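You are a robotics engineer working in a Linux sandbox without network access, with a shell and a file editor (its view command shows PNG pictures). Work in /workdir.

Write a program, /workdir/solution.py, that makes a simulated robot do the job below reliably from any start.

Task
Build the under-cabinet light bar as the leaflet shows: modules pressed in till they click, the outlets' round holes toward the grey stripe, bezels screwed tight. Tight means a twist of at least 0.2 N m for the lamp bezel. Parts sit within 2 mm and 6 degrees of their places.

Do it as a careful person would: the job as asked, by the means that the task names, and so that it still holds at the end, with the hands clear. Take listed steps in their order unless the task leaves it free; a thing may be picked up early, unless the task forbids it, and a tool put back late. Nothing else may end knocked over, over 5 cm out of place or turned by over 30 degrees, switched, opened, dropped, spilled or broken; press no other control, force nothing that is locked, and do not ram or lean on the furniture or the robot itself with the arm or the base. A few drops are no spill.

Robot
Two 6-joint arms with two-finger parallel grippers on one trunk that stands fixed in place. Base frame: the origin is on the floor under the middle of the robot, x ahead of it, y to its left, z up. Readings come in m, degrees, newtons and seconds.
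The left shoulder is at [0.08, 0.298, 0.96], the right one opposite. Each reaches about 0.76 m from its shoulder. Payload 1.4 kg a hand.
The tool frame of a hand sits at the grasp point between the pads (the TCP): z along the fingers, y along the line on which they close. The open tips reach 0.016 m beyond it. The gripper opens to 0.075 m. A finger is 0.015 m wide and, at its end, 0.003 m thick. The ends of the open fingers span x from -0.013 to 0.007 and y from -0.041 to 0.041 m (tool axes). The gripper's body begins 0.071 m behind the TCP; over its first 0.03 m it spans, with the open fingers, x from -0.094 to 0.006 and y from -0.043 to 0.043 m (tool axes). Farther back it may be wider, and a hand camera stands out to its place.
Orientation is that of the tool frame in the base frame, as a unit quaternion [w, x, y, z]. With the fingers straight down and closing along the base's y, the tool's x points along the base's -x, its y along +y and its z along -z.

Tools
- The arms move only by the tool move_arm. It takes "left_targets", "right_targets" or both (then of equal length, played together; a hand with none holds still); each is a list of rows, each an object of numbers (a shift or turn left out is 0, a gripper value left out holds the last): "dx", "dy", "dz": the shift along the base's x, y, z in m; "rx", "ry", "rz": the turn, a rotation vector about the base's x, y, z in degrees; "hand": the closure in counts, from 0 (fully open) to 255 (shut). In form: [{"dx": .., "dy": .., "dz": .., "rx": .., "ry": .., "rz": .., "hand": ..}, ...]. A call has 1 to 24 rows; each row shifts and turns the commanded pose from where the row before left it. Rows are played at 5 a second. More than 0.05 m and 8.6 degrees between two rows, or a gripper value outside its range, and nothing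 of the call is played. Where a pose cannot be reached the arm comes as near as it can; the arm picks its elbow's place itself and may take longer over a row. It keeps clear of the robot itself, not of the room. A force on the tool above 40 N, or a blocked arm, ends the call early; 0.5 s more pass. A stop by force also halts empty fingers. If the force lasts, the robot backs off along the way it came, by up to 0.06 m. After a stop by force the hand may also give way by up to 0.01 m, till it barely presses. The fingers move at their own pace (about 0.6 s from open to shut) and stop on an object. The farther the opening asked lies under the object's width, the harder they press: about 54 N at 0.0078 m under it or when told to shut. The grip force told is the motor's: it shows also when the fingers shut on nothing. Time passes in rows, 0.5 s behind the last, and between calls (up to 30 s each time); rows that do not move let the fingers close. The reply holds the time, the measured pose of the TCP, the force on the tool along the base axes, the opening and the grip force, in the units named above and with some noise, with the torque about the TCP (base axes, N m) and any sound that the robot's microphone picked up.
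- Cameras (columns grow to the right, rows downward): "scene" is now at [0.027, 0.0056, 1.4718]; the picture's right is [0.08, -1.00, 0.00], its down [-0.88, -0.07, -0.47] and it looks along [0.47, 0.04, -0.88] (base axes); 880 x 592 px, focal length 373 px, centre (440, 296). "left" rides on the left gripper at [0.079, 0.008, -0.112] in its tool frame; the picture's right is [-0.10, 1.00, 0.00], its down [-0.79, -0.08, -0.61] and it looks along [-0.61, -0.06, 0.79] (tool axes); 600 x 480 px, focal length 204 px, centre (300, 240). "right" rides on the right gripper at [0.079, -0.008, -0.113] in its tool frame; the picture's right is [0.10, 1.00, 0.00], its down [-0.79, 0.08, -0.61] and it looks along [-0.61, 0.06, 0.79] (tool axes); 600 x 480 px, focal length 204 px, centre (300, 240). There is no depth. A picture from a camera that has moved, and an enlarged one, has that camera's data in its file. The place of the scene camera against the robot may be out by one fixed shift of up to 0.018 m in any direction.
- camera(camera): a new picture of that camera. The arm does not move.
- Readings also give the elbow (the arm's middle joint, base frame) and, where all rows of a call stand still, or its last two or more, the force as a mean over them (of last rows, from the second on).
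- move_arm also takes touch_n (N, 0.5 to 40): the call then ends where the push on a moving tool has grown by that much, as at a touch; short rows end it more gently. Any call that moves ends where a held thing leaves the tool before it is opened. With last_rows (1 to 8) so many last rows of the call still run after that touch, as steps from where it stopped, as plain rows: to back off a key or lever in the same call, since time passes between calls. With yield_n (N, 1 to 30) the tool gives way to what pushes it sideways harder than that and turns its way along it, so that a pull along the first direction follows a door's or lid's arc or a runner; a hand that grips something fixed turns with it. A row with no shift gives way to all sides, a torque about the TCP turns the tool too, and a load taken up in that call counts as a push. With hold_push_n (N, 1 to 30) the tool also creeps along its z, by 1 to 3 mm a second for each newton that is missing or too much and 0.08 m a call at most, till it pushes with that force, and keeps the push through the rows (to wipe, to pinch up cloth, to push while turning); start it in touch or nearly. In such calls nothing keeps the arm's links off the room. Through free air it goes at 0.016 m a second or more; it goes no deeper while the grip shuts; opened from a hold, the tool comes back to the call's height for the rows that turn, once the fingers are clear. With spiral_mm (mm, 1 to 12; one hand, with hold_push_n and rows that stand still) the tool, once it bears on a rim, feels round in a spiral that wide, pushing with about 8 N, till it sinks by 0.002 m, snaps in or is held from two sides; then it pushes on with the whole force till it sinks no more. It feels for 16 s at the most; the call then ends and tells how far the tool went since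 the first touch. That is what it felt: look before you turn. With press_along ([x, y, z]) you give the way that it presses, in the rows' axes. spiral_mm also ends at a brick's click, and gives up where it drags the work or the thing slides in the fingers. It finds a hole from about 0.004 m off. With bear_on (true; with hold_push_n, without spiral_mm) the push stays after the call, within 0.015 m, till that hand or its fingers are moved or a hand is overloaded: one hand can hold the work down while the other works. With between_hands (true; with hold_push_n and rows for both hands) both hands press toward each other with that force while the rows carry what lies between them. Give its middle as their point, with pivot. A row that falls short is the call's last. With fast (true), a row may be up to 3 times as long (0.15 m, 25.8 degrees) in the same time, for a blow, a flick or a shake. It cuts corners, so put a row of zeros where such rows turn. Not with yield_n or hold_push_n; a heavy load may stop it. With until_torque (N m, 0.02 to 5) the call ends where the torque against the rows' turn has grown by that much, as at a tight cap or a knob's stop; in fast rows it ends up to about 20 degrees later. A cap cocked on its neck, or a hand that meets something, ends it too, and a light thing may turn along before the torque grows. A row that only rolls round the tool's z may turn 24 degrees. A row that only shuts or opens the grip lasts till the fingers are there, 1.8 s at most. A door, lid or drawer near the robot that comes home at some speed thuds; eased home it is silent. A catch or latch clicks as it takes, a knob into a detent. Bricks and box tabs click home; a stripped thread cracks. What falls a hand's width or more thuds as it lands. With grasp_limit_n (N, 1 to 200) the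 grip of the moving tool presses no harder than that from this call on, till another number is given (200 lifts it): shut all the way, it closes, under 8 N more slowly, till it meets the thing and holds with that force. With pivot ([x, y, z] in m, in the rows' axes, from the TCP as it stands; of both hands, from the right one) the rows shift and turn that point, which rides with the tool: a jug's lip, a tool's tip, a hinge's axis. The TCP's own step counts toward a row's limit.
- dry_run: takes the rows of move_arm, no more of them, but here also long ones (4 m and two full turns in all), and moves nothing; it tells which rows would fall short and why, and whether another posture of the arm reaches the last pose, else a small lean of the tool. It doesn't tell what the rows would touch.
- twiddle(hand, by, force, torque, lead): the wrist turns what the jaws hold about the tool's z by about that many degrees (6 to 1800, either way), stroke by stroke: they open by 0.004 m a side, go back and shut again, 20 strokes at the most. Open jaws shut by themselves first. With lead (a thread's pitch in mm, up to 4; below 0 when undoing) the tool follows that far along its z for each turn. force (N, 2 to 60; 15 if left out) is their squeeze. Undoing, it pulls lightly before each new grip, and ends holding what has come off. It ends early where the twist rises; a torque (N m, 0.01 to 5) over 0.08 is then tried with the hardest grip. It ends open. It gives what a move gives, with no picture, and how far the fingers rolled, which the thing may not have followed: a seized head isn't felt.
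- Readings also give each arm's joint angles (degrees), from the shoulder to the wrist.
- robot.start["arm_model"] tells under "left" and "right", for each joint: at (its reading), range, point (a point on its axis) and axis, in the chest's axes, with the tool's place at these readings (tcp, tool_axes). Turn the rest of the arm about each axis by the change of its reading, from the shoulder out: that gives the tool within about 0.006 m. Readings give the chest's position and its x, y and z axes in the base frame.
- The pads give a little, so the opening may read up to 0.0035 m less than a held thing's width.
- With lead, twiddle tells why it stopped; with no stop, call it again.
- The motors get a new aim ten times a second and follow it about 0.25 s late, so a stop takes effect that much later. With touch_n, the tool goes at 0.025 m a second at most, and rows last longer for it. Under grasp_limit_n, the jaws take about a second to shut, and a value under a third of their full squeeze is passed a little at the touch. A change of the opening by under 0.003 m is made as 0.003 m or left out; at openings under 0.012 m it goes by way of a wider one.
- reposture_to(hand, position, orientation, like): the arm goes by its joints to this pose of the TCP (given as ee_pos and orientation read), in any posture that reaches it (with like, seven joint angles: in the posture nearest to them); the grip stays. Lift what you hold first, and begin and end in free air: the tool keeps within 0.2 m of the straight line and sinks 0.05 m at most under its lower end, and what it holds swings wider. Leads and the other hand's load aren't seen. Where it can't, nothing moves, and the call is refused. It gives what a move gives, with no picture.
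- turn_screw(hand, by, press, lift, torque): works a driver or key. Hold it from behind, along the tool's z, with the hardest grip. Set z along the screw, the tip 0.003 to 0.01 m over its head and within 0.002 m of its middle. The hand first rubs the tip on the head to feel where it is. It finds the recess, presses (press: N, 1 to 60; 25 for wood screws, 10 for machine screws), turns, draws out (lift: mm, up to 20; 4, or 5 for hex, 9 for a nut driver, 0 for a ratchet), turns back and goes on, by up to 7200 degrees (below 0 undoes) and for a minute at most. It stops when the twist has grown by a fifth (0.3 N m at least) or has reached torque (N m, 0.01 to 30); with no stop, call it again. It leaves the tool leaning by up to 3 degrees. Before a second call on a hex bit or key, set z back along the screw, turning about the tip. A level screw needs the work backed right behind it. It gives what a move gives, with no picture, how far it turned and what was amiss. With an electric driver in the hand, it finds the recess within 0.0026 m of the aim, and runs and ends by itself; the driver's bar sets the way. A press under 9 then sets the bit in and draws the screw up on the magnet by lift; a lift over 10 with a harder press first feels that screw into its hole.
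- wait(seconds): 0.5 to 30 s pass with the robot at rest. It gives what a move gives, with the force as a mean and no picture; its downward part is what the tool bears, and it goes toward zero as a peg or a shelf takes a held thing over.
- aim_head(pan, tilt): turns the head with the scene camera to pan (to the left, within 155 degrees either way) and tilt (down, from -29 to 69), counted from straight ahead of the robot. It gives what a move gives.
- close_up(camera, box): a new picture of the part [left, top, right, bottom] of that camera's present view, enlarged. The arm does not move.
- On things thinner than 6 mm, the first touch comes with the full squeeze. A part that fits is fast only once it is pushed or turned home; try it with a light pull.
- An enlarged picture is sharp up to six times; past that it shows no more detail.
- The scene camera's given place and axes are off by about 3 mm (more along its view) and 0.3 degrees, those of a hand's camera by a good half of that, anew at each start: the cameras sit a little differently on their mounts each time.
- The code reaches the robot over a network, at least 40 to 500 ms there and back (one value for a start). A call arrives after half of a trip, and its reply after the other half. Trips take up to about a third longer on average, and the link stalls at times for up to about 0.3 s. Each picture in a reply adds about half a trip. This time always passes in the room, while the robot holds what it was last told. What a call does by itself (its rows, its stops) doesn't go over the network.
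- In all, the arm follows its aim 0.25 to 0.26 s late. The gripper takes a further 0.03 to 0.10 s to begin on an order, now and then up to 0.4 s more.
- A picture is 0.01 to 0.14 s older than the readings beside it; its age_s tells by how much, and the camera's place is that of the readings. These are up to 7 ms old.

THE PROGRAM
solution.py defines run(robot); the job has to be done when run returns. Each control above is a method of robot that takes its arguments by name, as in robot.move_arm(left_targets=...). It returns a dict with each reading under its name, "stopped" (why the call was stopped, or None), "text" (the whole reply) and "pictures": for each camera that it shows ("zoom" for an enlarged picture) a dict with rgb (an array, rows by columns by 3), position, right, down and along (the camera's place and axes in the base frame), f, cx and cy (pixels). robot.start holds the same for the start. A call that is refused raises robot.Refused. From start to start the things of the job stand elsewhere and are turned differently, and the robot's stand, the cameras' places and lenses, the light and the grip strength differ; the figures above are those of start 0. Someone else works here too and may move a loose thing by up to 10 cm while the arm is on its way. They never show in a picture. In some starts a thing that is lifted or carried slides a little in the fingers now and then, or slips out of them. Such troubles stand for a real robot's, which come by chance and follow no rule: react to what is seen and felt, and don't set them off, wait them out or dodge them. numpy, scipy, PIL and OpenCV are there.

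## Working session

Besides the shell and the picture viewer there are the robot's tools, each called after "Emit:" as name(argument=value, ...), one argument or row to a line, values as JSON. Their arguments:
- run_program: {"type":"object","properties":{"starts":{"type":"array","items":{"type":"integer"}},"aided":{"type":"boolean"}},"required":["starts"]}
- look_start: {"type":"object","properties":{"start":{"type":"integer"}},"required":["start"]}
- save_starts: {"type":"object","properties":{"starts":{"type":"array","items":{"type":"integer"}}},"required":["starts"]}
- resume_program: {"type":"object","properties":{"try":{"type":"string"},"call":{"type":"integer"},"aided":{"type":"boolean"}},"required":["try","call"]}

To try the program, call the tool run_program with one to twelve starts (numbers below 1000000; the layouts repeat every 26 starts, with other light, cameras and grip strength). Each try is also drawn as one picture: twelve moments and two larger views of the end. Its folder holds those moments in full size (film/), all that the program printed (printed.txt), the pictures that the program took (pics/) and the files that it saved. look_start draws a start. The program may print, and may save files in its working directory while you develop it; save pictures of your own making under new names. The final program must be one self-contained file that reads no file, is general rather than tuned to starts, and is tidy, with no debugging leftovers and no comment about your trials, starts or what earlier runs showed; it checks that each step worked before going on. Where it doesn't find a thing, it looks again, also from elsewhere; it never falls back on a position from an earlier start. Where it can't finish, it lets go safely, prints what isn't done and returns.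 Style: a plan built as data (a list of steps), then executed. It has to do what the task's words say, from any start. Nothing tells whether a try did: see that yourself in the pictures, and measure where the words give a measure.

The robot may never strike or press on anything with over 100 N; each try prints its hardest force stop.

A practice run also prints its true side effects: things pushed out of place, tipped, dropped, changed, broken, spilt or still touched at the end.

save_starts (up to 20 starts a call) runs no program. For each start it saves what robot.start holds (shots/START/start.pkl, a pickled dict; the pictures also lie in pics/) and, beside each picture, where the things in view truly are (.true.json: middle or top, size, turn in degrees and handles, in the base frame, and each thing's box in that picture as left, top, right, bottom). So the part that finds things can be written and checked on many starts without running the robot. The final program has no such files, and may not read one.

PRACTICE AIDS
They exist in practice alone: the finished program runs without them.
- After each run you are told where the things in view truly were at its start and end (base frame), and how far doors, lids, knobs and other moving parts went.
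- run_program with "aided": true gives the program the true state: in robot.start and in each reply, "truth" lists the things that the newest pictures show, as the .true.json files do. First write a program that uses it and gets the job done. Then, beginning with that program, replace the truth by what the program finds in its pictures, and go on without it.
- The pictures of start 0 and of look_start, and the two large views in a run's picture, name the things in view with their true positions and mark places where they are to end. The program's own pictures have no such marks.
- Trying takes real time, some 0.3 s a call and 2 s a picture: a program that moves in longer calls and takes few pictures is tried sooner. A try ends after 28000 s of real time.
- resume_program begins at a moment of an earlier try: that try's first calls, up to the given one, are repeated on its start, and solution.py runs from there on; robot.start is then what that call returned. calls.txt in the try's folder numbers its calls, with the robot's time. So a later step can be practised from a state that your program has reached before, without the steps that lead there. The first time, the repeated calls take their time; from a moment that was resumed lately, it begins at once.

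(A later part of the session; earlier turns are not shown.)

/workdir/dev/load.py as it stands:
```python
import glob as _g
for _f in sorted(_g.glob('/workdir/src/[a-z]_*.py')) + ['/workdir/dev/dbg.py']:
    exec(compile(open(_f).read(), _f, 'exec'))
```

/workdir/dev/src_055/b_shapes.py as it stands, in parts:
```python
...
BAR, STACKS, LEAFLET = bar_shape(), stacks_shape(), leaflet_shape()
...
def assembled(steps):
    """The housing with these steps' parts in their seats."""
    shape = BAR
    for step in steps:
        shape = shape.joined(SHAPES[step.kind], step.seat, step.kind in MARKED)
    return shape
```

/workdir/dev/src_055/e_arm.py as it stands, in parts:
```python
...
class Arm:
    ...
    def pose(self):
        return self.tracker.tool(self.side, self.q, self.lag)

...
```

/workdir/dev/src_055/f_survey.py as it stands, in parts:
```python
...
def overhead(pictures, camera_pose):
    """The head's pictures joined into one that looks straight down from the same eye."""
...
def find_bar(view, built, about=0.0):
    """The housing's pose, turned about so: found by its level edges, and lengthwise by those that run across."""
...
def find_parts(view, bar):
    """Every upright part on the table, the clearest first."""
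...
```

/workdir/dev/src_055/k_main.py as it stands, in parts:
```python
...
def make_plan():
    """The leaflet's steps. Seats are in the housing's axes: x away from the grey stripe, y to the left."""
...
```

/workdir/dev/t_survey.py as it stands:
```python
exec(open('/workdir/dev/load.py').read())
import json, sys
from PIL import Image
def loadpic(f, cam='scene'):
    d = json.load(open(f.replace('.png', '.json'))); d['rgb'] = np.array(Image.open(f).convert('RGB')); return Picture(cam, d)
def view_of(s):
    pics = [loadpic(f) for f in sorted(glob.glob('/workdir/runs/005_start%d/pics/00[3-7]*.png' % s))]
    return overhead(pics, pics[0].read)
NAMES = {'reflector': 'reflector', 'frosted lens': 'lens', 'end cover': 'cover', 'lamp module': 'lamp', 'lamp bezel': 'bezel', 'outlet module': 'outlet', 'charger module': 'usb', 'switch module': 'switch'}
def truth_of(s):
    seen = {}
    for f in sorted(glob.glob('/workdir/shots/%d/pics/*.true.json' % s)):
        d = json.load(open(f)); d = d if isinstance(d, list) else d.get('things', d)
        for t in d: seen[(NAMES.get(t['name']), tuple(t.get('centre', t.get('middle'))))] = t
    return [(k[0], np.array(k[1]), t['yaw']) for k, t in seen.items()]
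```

Emit:
run_program(
  starts=[928,694,935,733],
)

```text
start 928: the program ran to its end; ended at 1840 s after 1047 calls; force stops 0; side effects: none; picture: runs/057_start928/film.png
truly, at the start (base frame, m): reflector middle [0.365, 0.132, 0.746], turned 70.0 degrees; frosted lens middle [0.415, -0.117, 0.746], turned -132.0 degrees; reflector middle [0.382, 0.026, 0.746], turned -112.0 degrees; frosted lens middle [0.379, -0.207, 0.746], turned -107.0 degrees; reflector middle [0.413, -0.047, 0.746], turned -50.0 degrees; frosted lens middle [0.362, -0.287, 0.746], turned 83.0 degrees; end cover middle [0.731, -0.296, 0.755], turned -103.0 degrees; end cover middle [0.454, 0.27, 0.755], turned 14.0 degrees; lamp module middle [0.232, 0.207, 0.75], turned 86.0 degrees; lamp bezel middle [0.306, 0.049, 0.759], turned -88.0 degrees; lamp module middle [0.595, 0.267, 0.75], turned 91.0 degrees; lamp bezel middle [0.634, 0.096, 0.759], turned -92.0 degrees; lamp module middle [0.362, 0.259, 0.75], turned 107.0 degrees; lamp bezel middle [0.632, -0.004, 0.759], turned -99.0 degrees; outlet module middle [0.631, -0.13, 0.756], turned -100.0 degrees; outlet module middle [0.314, -0.205, 0.756], turned -29.0 degrees
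truly, at the end (base frame, m): frosted lens middle [0.523, 0.143, 0.802], turned -100.0 degrees; frosted lens middle [0.525, -0.029, 0.802], turned -95.0 degrees; frosted lens middle [0.526, -0.202, 0.802], turned 103.0 degrees; end cover middle [0.526, -0.253, 0.758], turned -90.0 degrees; end cover middle [0.523, 0.195, 0.758], turned 90.0 degrees; lamp bezel middle [0.523, 0.143, 0.793], turned -70.0 degrees; lamp bezel middle [0.525, -0.201, 0.793], turned -180.0 degrees; lamp bezel middle [0.524, -0.029, 0.793], turned -78.0 degrees; outlet module middle [0.524, 0.081, 0.768], turned -89.0 degrees; outlet module middle [0.524, 0.033, 0.768], turned -90.0 degrees; charger module middle [0.525, -0.091, 0.768], turned -90.0 degrees; switch module middle [0.525, -0.139, 0.768], turned 90.0 degrees; blue border tile middle [0.437, 0.523, 0.745], turned 2.0 degrees; yellow border tile middle [0.437, 0.467, 0.745], turned -1.0 degrees; blue border tile middle [0.437, 0.411, 0.745], turned -2.0 degrees; yellow border tile middle [0.438, 0.355, 0.745], turned 0.0 degrees
left end cover: the cover isn't where it was
left end cover: done
right end cover: done
first outlet: done
second outlet: done
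USB module: done
switch: done
left lamp: done
middle lamp: done
right lamp: done
left reflector: done
middle reflector: done
right reflector: done
left lens: done
middle lens: done
right lens: done
left bezel: done
middle bezel: done
right bezel: done
The light bar is built.

start 694: the program ran to its end; ended at 2045 s after 1169 calls; force stops 0; side effects: none; picture: runs/057_start694/film.png
truly, at the start (base frame, m): reflector middle [0.365, 0.132, 0.746], turned 70.0 degrees; frosted lens middle [0.415, -0.117, 0.746], turned -132.0 degrees; reflector middle [0.382, 0.026, 0.746], turned -112.0 degrees; frosted lens middle [0.379, -0.207, 0.746], turned -107.0 degrees; reflector middle [0.413, -0.047, 0.746], turned -50.0 degrees; frosted lens middle [0.362, -0.287, 0.746], turned 83.0 degrees; end cover middle [0.454, 0.27, 0.755], turned 14.0 degrees; lamp module middle [0.232, 0.207, 0.75], turned 86.0 degrees; lamp bezel middle [0.306, 0.049, 0.759], turned -88.0 degrees; lamp module middle [0.595, 0.267, 0.75], turned 91.0 degrees; lamp bezel middle [0.634, 0.096, 0.759], turned -92.0 degrees; lamp module middle [0.362, 0.259, 0.75], turned 107.0 degrees; lamp bezel middle [0.632, -0.004, 0.759], turned -99.0 degrees; outlet module middle [0.631, -0.13, 0.756], turned -100.0 degrees; outlet module middle [0.314, -0.205, 0.756], turned -29.0 degrees; charger module middle [0.598, -0.319, 0.756], turned -53.0 degrees
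truly, at the end (base frame, m): frosted lens middle [0.528, 0.143, 0.802], turned -86.0 degrees; frosted lens middle [0.527, -0.03, 0.802], turned -92.0 degrees; frosted lens middle [0.526, -0.2, 0.802], turned 97.0 degrees; end cover middle [0.526, -0.253, 0.758], turned -90.0 degrees; end cover middle [0.53, 0.194, 0.758], turned 90.0 degrees; lamp bezel middle [0.529, 0.143, 0.793], turned -51.0 degrees; lamp bezel middle [0.526, -0.201, 0.793], turned -177.0 degrees; lamp bezel middle [0.528, -0.029, 0.793], turned -79.0 degrees; outlet module middle [0.529, 0.081, 0.768], turned -90.0 degrees; outlet module middle [0.528, 0.033, 0.768], turned -91.0 degrees; charger module middle [0.527, -0.091, 0.768], turned -90.0 degrees; switch module middle [0.527, -0.139, 0.768], turned 90.0 degrees; blue border tile middle [0.437, 0.523, 0.745], turned 2.0 degrees; yellow border tile middle [0.437, 0.467, 0.745], turned -1.0 degrees; blue border tile middle [0.437, 0.411, 0.745], turned -2.0 degrees; yellow border tile middle [0.438, 0.355, 0.745], turned 0.0 degrees
left end cover: done
right end cover: done
first outlet: done
second outlet: the outlet isn't where it was
second outlet: the fingers didn't get hold of the outlet
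second outlet: done
USB module: done
switch: done
left lamp: done
middle lamp: done
right lamp: done
left reflector: done
middle reflector: done
right reflector: done
left lens: done
middle lens: done
right lens: done
left bezel: done
middle bezel: done
right bezel: done
The light bar is built.

start 935: the program ran to its end; ended at 1832 s after 1210 calls; force stops 0; side effects: none; picture: runs/057_start935/film.png
truly, at the start (base frame, m): reflector middle [0.449, -0.049, 0.746], turned -120.0 degrees; frosted lens middle [0.466, 0.107, 0.746], turned 102.0 degrees; reflector middle [0.396, 0.291, 0.746], turned 92.0 degrees; frosted lens middle [0.412, -0.144, 0.746], turned -52.0 degrees; reflector middle [0.343, 0.169, 0.746], turned -105.0 degrees; end cover middle [0.594, -0.321, 0.755], turned -33.0 degrees; end cover middle [0.634, 0.304, 0.755], turned -136.0 degrees; lamp module middle [0.505, 0.333, 0.75], turned -45.0 degrees; lamp bezel middle [0.685, 0.147, 0.759], turned -92.0 degrees; lamp module middle [0.48, 0.229, 0.75], turned -81.0 degrees; lamp bezel middle [0.738, 0.292, 0.759], turned 80.0 degrees; lamp module middle [0.364, 0.057, 0.75], turned 133.0 degrees; lamp bezel middle [0.703, 0.039, 0.759], turned 36.0 degrees; outlet module middle [0.42, -0.273, 0.756], turned -100.0 degrees; outlet module middle [0.698, -0.129, 0.756], turned 166.0 degrees; charger module middle [0.356, -0.292, 0.756], turned 16.0 degrees
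truly, at the end (base frame, m): frosted lens middle [0.573, 0.193, 0.802], turned 72.0 degrees; frosted lens middle [0.573, 0.021, 0.803], turned -14.0 degrees; frosted lens middle [0.572, -0.15, 0.802], turned -53.0 degrees; end cover middle [0.572, -0.202, 0.758], turned -90.0 degrees; end cover middle [0.573, 0.245, 0.758], turned 90.0 degrees; lamp bezel middle [0.572, 0.022, 0.793], turned -111.0 degrees; lamp bezel middle [0.571, -0.15, 0.793], turned 11.0 degrees; lamp bezel middle [0.573, 0.194, 0.793], turned 44.0 degrees; outlet module middle [0.573, 0.132, 0.768], turned -90.0 degrees; outlet module middle [0.573, 0.084, 0.768], turned -90.0 degrees; charger module middle [0.572, -0.04, 0.768], turned 91.0 degrees; switch module middle [0.572, -0.088, 0.768], turned -90.0 degrees; yellow border tile middle [0.487, 0.517, 0.745], turned -1.0 degrees; blue border tile middle [0.487, 0.573, 0.745], turned 2.0 degrees; blue border tile middle [0.487, 0.461, 0.745], turned -2.0 degrees; yellow border tile middle [0.488, 0.405, 0.745], turned 0.0 degrees
left end cover: done
right end cover: done
first outlet: done
second outlet: done
USB module: done
switch: done
left lamp: done
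middle lamp: done
right lamp: done
left reflector: done
middle reflector: done
right reflector: done
left lens: done
middle lens: done
right lens: done
left bezel: done
middle bezel: done
right bezel: done
The light bar is built.

start 733: the program ran to its end; ended at 1761 s after 1028 calls; force stops 0; side effects: none; picture: runs/057_start733/film.png
truly, at the start (base frame, m): reflector middle [0.624, 0.109, 0.746], turned 134.0 degrees; frosted lens middle [0.768, -0.358, 0.746], turned 172.0 degrees; reflector middle [0.406, -0.002, 0.746], turned -128.0 degrees; frosted lens middle [0.377, -0.22, 0.746], turned -110.0 degrees; reflector middle [0.434, -0.151, 0.746], turned -90.0 degrees; frosted lens middle [0.647, -0.235, 0.746], turned -17.0 degrees; end cover middle [0.453, -0.385, 0.755], turned 8.0 degrees; end cover middle [0.579, 0.23, 0.755], turned 1.0 degrees; lamp module middle [0.328, 0.066, 0.75], turned -13.0 degrees; lamp bezel middle [0.731, 0.17, 0.759], turned 31.0 degrees; lamp module middle [0.451, -0.098, 0.75], turned -174.0 degrees; lamp bezel middle [0.623, -0.026, 0.759], turned -93.0 degrees; lamp module middle [0.305, 0.159, 0.75], turned -36.0 degrees; lamp bezel middle [0.633, -0.144, 0.759], turned -80.0 degrees; outlet module middle [0.357, -0.135, 0.756], turned 27.0 degrees; outlet module middle [0.649, -0.328, 0.756], turned 18.0 degrees
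truly, at the end (base frame, m): reflector middle [0.525, -0.251, 0.794], turned 75.0 degrees; frosted lens middle [0.74, -0.341, 0.746], turned 167.0 degrees; reflector middle [0.526, 0.092, 0.794], turned -109.0 degrees; frosted lens middle [0.377, -0.22, 0.746], turned -110.0 degrees; reflector middle [0.525, -0.079, 0.794], turned -81.0 degrees; frosted lens middle [0.647, -0.235, 0.746], turned -17.0 degrees; end cover middle [0.526, 0.144, 0.758], turned 90.0 degrees; end cover middle [0.525, -0.303, 0.758], turned -90.0 degrees; lamp module middle [0.525, -0.08, 0.783], turned -33.0 degrees; lamp bezel middle [0.731, 0.17, 0.759], turned 31.0 degrees; lamp module middle [0.525, -0.252, 0.783], turned -175.0 degrees; lamp bezel middle [0.32, -0.098, 0.759], turned -82.0 degrees; lamp module middle [0.526, 0.092, 0.783], turned -7.0 degrees; lamp bezel middle [0.633, -0.144, 0.759], turned -80.0 degrees; outlet module middle [0.525, 0.03, 0.768], turned -90.0 degrees; outlet module middle [0.525, -0.018, 0.768], turned -90.0 degrees
left end cover: the cover isn't where it was
left end cover: the right arm didn't get where it was sent
left end cover: done
right end cover: done
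first outlet: done
second outlet: done
USB module: done
switch: done
left lamp: done
middle lamp: done
right lamp: done
left reflector: done
middle reflector: done
right reflector: done
left lens: the lens isn't where it was
left lens: the fingers didn't get hold of the lens
left lens: the lens isn't where it was
left lens: the fingers didn't get hold of the lens
left lens: the lens isn't where it was
left lens: the lens isn't where it was
left lens: the lens isn't where it was
left lens: the lens isn't where it was
left lens: the lens isn't where it was
left lens: the lens isn't where it was
left lens: the fingers didn't get hold of the lens
left lens: the fingers didn't get hold of the lens
left lens: the fingers didn't get hold of the lens
left lens: the fingers didn't get hold of the lens
Not done: left lens, middle lens, right lens, left bezel, middle bezel, right bezel.
```

```bash
cd /workdir; P=runs/057_start733/pics; grep "wait" runs/057_start733/calls.txt | tr '\n' ';'; echo; ls $P | grep png | sort -n | awk -F_ '$1>=760 && $1<=1000' | grep -v zoom | tr '\n' ' '; cat > /tmp/lf.py <<'EOF'
exec(open('/workdir/dev/t_survey.py').read())
np.set_printoptions(precision=1, suppress=True)
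names=sorted(glob.glob('/workdir/runs/057_start733/pics/*.png'), key=lambda f:int(f.split('/')[-1].split('_')[0]))
scenes=[k for k,f in enumerate(names) if f.endswith('_scene.png') and k+6<len(names) and all('zoom' in g for g in names[k+1:k+7])]
plan=make_plan()
for j,k in enumerate(scenes[:8]+scenes[-1:]):
    pics=[loadpic(f) for f in names[k:k+7]]; n=12 if int(names[k].split('/')[-1].split('_')[0])>700 else 0
    v=overhead(pics,pics[0].read); built=assembled(plan[:n]) if n else BAR
    bar=find_bar(v,built)
    print(names[k].split('/')[-1], 'bar',bar[:2,3]*1000, [(p.kind,*(p.pose[:2,3]*1000).round().astype(int).tolist()) for p in find_parts(v,bar) if p.kind=='lens' or n])
    cv2.imwrite('/tmp/v%d.png'%j, v.rgb[:,:,::-1])
EOF
python /tmp/lf.py
```

```text
1 1.7 s wait;36 61.6 s wait;85 160.6 s wait;697 1131.1 s wait;725 1186.4 s wait;745 1223.7 s wait;771 1277.9 s wait;792 1317.8 s wait;815 1362.9 s wait;834 1400.0 s wait;857 1445.4 s wait;876 1482.0 s wait;899 1525.9 s wait;933 1585.4 s wait;964 1642.0 s wait;994 1696.0 s wait;1023 1750.7 s wait;
766_left.png 768_left.png 773_left.png 785_scene.png 795_left.png 797_left.png 803_scene.png 812_left.png 814_left.png 819_left.png 832_scene.png 842_left.png 844_left.png 850_scene.png 859_left.png 861_left.png 867_left.png 874_scene.png 884_left.png 886_left.png 892_scene.png 901_left.png 903_left.png 909_left.png 916_scene.png 926_left.png 928_left.png 934_scene.png 943_left.png 945_left.png 951_left.png 958_scene.png 969_left.png 971_left.png 976_left.png 981_left.png 993_scene.png 030_scene.png bar [527.7 -77.1] [('lens', 381, -216), ('lens', 649, -232), ('lens', 771, -353)]
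050_scene.png bar [527.7 -78.5] [('lens', 381, -216), ('lens', 649, -232), ('lens', 771, -353)]
120_scene.png bar [527.7 -78.5] [('lens', 381, -216), ('lens', 649, -232)]
756_scene.png bar [527.7 -75.7] [('bezel', 635, -141), ('bezel', 324, -96), ('lens', 381, -216), ('lens', 649, -232), ('bezel', 731, 170)]
785_scene.png bar [527.7 -75.7] [('bezel', 635, -141), ('bezel', 324, -96), ('lens', 381, -216), ('lens', 649, -232), ('bezel', 731, 170)]
803_scene.png bar [527.7 -75.7] [('bezel', 635, -141), ('bezel', 324, -96), ('lens', 381, -216), ('lens', 649, -232), ('bezel', 731, 170)]
832_scene.png bar [527.7 -75.7] [('bezel', 635, -141), ('bezel', 324, -96), ('lens', 381, -216), ('lens', 649, -232), ('bezel', 731, 170)]
850_scene.png bar [527.7 -75.7] [('bezel', 635, -141), ('bezel', 324, -96), ('lens', 381, -216), ('lens', 649, -232), ('bezel', 731, 170)]
1054_scene.png bar [527.7 -75.7] [('bezel', 635, -141), ('bezel', 324, -96), ('lens', 381, -216), ('lens', 649, -232), ('bezel', 731, 170)]
```

Emit:
save_starts(
  starts=[733],
)

```text
shots/733: start.pkl, pics/000_scene.true.json, pics/000_right.true.json, pics/000_left.true.json
```

View /workdir/runs/057_start733/film.png

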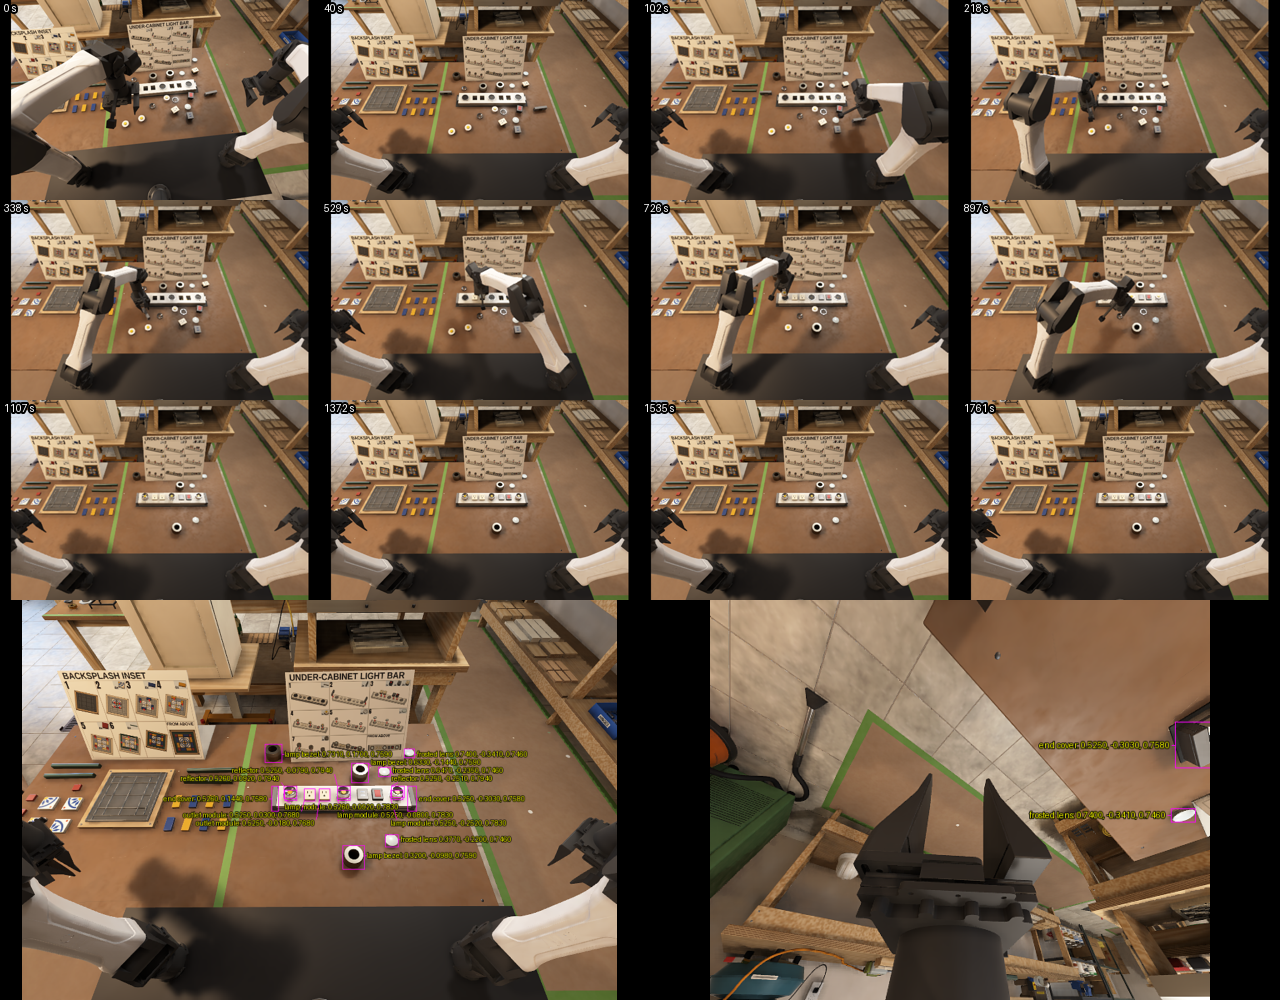

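```bash
cd /workdir; ls; ls src; wc -l src/* solution.py; nproc
```

```text
__pycache__
dev
moves.pkl
pics
runs
shots
solution.py
src
start0
a_geometry.py
b_shapes.py
c_vision.py
d_tracker.py
e_arm.py
f_survey.py
g_planner.py
h_bench.py
i_handler.py
j_fitter.py
k_main.py
   171 src/a_geometry.py
   354 src/b_shapes.py
   110 src/c_vision.py
   240 src/d_tracker.py
   213 src/e_arm.py
   313 src/f_survey.py
   357 src/g_planner.py
   225 src/h_bench.py
   361 src/i_handler.py
   371 src/j_fitter.py
   166 src/k_main.py
  2851 solution.py
  5732 total
2
```

```bash
cd /workdir; cat src/h_bench.py
```

```text
# ---------------------------------------------------------------- keeping track of the table

CALIBRATION_VIEWS = [(0.45, 0.16, 0.88, -10, 15), (0.56, 0.16, 0.88, -20, 38), (0.50, 0.18, 0.87, 40, 15),
                     (0.47, 0.20, 0.87, -85, 20), (0.36, 0.17, 0.87, -30, 25), (0.46, 0.16, 0.86, -20, 0)]
HIGH_VIEWS = [(0.42, 0.2, 0.9, -15, 0), (0.52, 0.2, 0.95, -15, 18), (0.3, 0.12, 0.92, -75, 10)]
HEAD_AIMS = [(0, 56), (10, 50), (-10, 62)]
TILES = list(itertools.product([(0.5, 0.84), (0.18, 0.53)], [(0.15, 0.58), (-0.2, 0.2), (-0.58, -0.15)]))
NUDGED = (1.5, 1.5, 0.3)
FOUND, CLEAR, HOUSING_FOUND = 0.42, 0.62, 0.56
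CLEARANCE, UNSEEN = 28 * MM, 25 * MM


def mirrored(side, x, y, z, heading, tilt):
    """A tool pose that is given for the left arm, for either arm."""
    sign = 1 if side == "left" else -1
    return frame((x, y * sign, z), attitude(heading * sign, tilt))


class Bench:
    """Knows what lies where, and moves the hands about above it."""

    def __init__(self, robot):
        self.robot, self.tracker = robot, Tracker()
        self.arms = {side: Arm(robot, self.tracker, side) for side in SIDES}
        self.arm, self.calibrated = self.arms[SIDES[0]], False
        self.needed, self.parts, self.missed = collections.Counter(), [], collections.deque(maxlen=5)
        self.clutter, self.leaflet, self.mat_x, self.mishaps = None, None, 0.0, []

    def things(self, *without):
        loose = [(SHAPES[part.form], part.pose) for part in self.parts if part not in without]
        return [(self.tracker.built, self.tracker.bar()), (LEAFLET, self.leaflet), *loose]

    def room(self, *without, built=None):
        """The table without some of the parts, and with the housing as it is or will be built."""
        shifts = {side: self.tracker.state[SHIFT_STATE[side]] * MM for side in SIDES}
        more = [(built, self.tracker.bar())] if built else []
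        return Room(self.clutter, self.things(*without) + more, self.mishaps, shifts)

    def calibrate(self):
        """Finds the housing and uses it to learn the arms' and cameras' errors."""
        tracker, arms = self.tracker, list(self.arms.values())
        move_both(*arms, *(arm.sweep(PARK_JOINTS[arm.side]) for arm in arms))
        for pan, tilt in HEAD_AIMS:
            self.robot.aim_head(pan=pan, tilt=tilt)
            picture = self.head_picture()
            tracker.place_bar(find_bar(overhead([picture], picture.read), BAR), (30, 30, 5))
            if tracker.fit([picture], "bar", 6) >= 0.5:
                break
        else:
            raise Trouble("the housing isn't to be seen")
        fitted = collections.Counter()
        for view in CALIBRATION_VIEWS:
            move_both(*arms, *(arm.sweep(arm.wanted(mirrored(arm.side, *view))) for arm in arms))
            for arm in arms:
                span, rolls = [(40, np.arange(-8, 9, 2)), (25, np.arange(-6, 7, 2)), (20, (0,)), (10, (0,))][
                    min(3, fitted[arm.side])]
                fitted[arm.side] += tracker.fit([arm.picture()], "bar", span, rolls, least=0.6) >= 0.6
        move_both(*arms, *(arm.sweep(PARK_JOINTS[arm.side]) for arm in arms))
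        log("calibrated", dict(fitted), tracker.state[BAR_STATE], tracker.state[SCENE_STATE])  #D
        if min(fitted[side] for side in SIDES) < 3:
            tracker.reset()
            raise Trouble("the hand cameras don't make out the housing")
        self.calibrated = True

    def head_picture(self):
        return Picture("scene", self.robot.camera(camera="scene")["pictures"]["scene"])

    def head_view(self):
        """The table as the head sees it, in detail. The housing's place is brought up to date."""
        tracker, whole = self.tracker, self.head_picture()
        pictures, eye = [whole], tracker.camera(whole)
        for xs, ys in TILES:
            corners = whole.project(apply(inverse(eye), list(itertools.product(xs, ys, (TABLE_Z, BAR_Z)))))
            low, high = (np.clip(corner, 0, whole.size).round() for corner in (corners.min(0), corners.max(0)))
            pictures.append(Picture("scene", enlarge(self.robot, "scene", low, high)))
        view, fresh = overhead(pictures, eye), tracker.twin()
        fresh.place_bar(find_bar(view, tracker.built, round(yaw_of(tracker.bar()))), (8, 8, 1.5))
        tracker.loosen(BAR_STATE, (3, 3, 0.7))
        shares = fresh.fit(pictures, "bar", 14), tracker.fit(pictures, "bar", 14)
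        log("head: bar %.2f %.2f" % shares, fresh.state[BAR_STATE], tracker.state[BAR_STATE])  #D
        if shares[0] > shares[1] + 0.03:
            tracker.state, tracker.cov = fresh.state, fresh.cov
        if tracker.built is BAR:
            tracker.state[BAR_STATE][2] = yaw_by_stripe(view, tracker.bar())
        return view

    def hand_views(self):
        """Stretches of the table as the hand cameras see them from high up."""
        for view, side in itertools.product(HIGH_VIEWS, SIDES):
            arm = self.call_up(side)
            self.travel(arm, mirrored(side, *view))
            whole = arm.picture()
            self.tracker.fit([whole], "bar", 14, least=0.7)
            boxes = [(whole.size * (left, 0), whole.size * (left + 0.5, 0.5)) for left in (0.05, 0.45)]
            halves = [Picture(side, enlarge(self.robot, side, *box)) for box in boxes]
            yield overhead(halves, self.tracker.camera(whole))

    def misses(self, part):
        """How often such a part was sought in vain at this place."""
        return sum(other.near(part, 12 * MM) or norm((other.first_seen - part.middle)[:2]) < 6 * MM
                   for other in self.missed if other.kind == part.kind)

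    def screened(self, part, eye, margin):
        """Whether the housing stands between a camera and a part's middle."""
        middle, eye = apply(inverse(self.tracker.bar()), [part.middle, eye])
        return self.tracker.built.hides(middle[None], eye, margin)[0]

    def lacking(self):
        return self.needed - collections.Counter(part.kind for part in self.parts if self.misses(part) < 2)

    def note_parts(self, found):
        """Adds the new ones among the parts found, as far as they are needed."""
        known = self.parts + [part for part in found if not any(part.near(other, 28 * MM) for other in self.parts)]
        known.sort(key=lambda part: (self.misses(part), not part.checked))
        self.parts = [part for kind, count in self.needed.items()
                      for part in [other for other in known if other.kind == kind][:count]]
        log("survey", len(found), *["%s(%d,%d)%s" % (p.form, *p.pose[:2, 3] * 1000, "" if p.sure else "?" if p.checked else "!") for p in self.parts])  #D

    def note_strays(self, view):
        """Seeks what is still lacking as having fallen, near where the last trouble was."""
        self.parts = [part for part in self.parts if self.misses(part) < 2]
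        for kind in self.lacking():
            strays = find_strays(view, kind, self.things(), (self.mishaps or [self.tracker.bar()])[-1][:2, 3])
            self.note_parts([part for part in strays if self.misses(part) < 2][:1])

    def survey(self):
        """Looks for all parts that are still to be fitted: with the head, and if need be with the hands."""
        for arm in self.arms.values():
            self.park(arm)
        self.tracker.forget()
        view = self.head_view()
        bar = self.tracker.bar()
        found = find_parts(view, bar)
        for part in found:
            part.checked = self.clutter is None or any(old.checked and old.near(part, 12 * MM) for old in self.parts)
        unseen = [part for part in self.parts if self.screened(part, view.read[:3, 3], 10 * MM)
                  and not self.misses(part) and not any(part.near(new, 28 * MM) for new in found)]
        self.parts = [part for part in self.parts if not part.standing or part in unseen]
        self.mat_x = max(self.mat_x, bar[0, 3])
        self.leaflet = find_leaflet(view, self.mat_x + 0.1)
        self.note_parts(found)
        self.note_strays(view)
        self.clutter = find_clutter(view, bar, found + self.parts)
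        keep(view.rgb, "survey")  #D
        views = self.hand_views()
        while self.lacking() and (view := next(views, None)):
            keep(view.rgb, "survey")  #D
            self.note_parts(find_parts(view, self.tracker.bar()))
            self.note_strays(view)

    def travel(self, arm, goal):
        """Goes up as far as is needed to clear things, across, and straight down to the goal."""
        tracker, room, start = self.tracker, self.room(), arm.pose()
        if norm((goal - start)[:2, 3]) > 60 * MM:
            room.top = room.top.clip(TABLE_Z + UNSEEN)
        points, loaded = [finger_points(arm.gap), body_points(arm.side)], tracker.holder == arm.side
        if loaded:
            points += [apply(tracker.part(), hull) for hull in tracker.shape.hulls]
        for level in np.arange(min(start[2, 3], goal[2, 3], 0.96), 0.97, 0.012):
            ends = raised(start, max(0, level - start[2, 3])), raised(goal, max(8 * MM, level - goal[2, 3]))
            way = np.array([tracker.tool(arm.side, q, 0) for q in np.linspace(*map(arm.wanted, ends), 60)])
            if room.headroom(way, np.vstack(points), 12).min() > CLEARANCE:
                break
        if level > start[2, 3] + 2 * MM:
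            arm.go(ends[0], 15 * MM, rest=2)
        arm.follow(arm.sweep(arm.wanted(ends[1]), arm.wanted(ends[0]), pace=0.5 if loaded else 0.8), rest=2)
        arm.follow(arm.line(goal, ends[1], 10 * MM))

    def park(self, arm):
        if abs(arm.q - PARK_JOINTS[arm.side]).max() > 8:
            self.travel(arm, self.tracker.tool(arm.side, PARK_JOINTS[arm.side], 0))

    def call_up(self, side):
        """One arm, with the other one out of its way."""
        self.park(self.arms[SIDES[side == SIDES[0]]])
        self.arm = self.arms[side]
        return self.arm

    def find_housing(self, pictures, spot):
        """Fits the housing near its known place; a fit that is far off at a spot in view must be clearly better."""
        tracker, far = self.tracker, self.tracker.twin()
        share = tracker.fit(pictures, "bar", 8, least=HOUSING_FOUND)
        if tracker.holder and 0.05 < share < 0.78:
            far.loosen(BAR_STATE, (4, 4, 1))
            other = far.fit(pictures, "bar", 22, (-4, -2, 0, 2, 4), HOUSING_FOUND, max(0.65, share + 0.06))
            jump = norm(apply(far.seen(pictures[0], "bar") @ inverse(tracker.seen(pictures[0], "bar")), spot) - spot)
            log("  far %.2f %.2f jump %.1f" % (share, other, jump * 1000))  #D
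            if other > share + np.interp(jump / MM, (0, 10), (0.01, 0.06)):
                tracker.state, tracker.cov, share = far.state, far.cov, other
        return share

    def look(self, arm, span, wide=False, rolls=(0,)):
        """Fits the followed part, and in a wide look the housing too.

        Returns the enlarged picture and the shares of the part's and the housing's edges that were found.
        """
        tracker, corners = self.tracker, self.tracker.shape.corners
        pictures = [arm.picture()] if wide else []
        middle = apply(tracker.seen(arm.view(), "part"), corners.mean(0))
        pictures.append(arm.picture(middle, 0.05 if wide else np.ptp(corners, axis=0).max() / 2 + (10 + span) * MM))
        housing = self.find_housing(pictures, middle) if wide else 0.0
        share = tracker.fit(pictures[-1:], "part", span, rolls, least=FOUND)
        shown(tracker, pictures, share, housing, wide)  #D
        return pictures[-1], share, housing

    def viewpoints(self, place, axis=None):
        """Arms and poses that show a place from several sides; an axis is one to look along."""
        room, options = self.room(), []
        for side, back in itertools.product(SIDES, (-0.08, -0.04, 0.0, 0.05, 0.1, 0.15, 0.2)):
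            away, mount = outward(side, place), self.tracker.mounts[side]
            angles = np.array(list(itertools.product(heading_of(away) + np.arange(-90, 91, 15), (-10, 5, 20, 35, 50))))
            poses = np.array([frame(place[:3, 3] - back * away + (0, 0, 0.09), attitude(*pair)) for pair in angles])
            eyes, seen = poses @ mount, (np.linalg.inv(poses) @ place)[:, :3, 3]
            rays = unit(place[:3, 3] - eyes[:, :3, 3])
            sights = place[:3, 3] - np.arange(0.06, 0.18, 0.01)[:, None, None] * rays
            costs = room.cost(side, poses, OPEN) + 20 * abs(back) - (0 if axis is None else 8 * abs(rays @ axis))
            costs += 6 * hand_shape(OPEN).hides(seen, mount[:3, 3], 6 * MM) + 3 * (abs(angles[:, 1] - 20) > 20)
            costs += 8 * (room.height(sights, 4) > sights[..., 2]).any(0)
            costs += NOWHERE * ((rays * eyes[:, :3, 2]).sum(1) < 0.77)
            options += [(cost, side, pose, ray) for cost, pose, ray in zip(costs, poses, rays) if cost < 20]
        options.sort(key=lambda option: option[0])
        while options:
            _, side, pose, ray = options[0]
            yield side, pose
            options = [option for option in options if option[3] @ ray < 0.9]
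```

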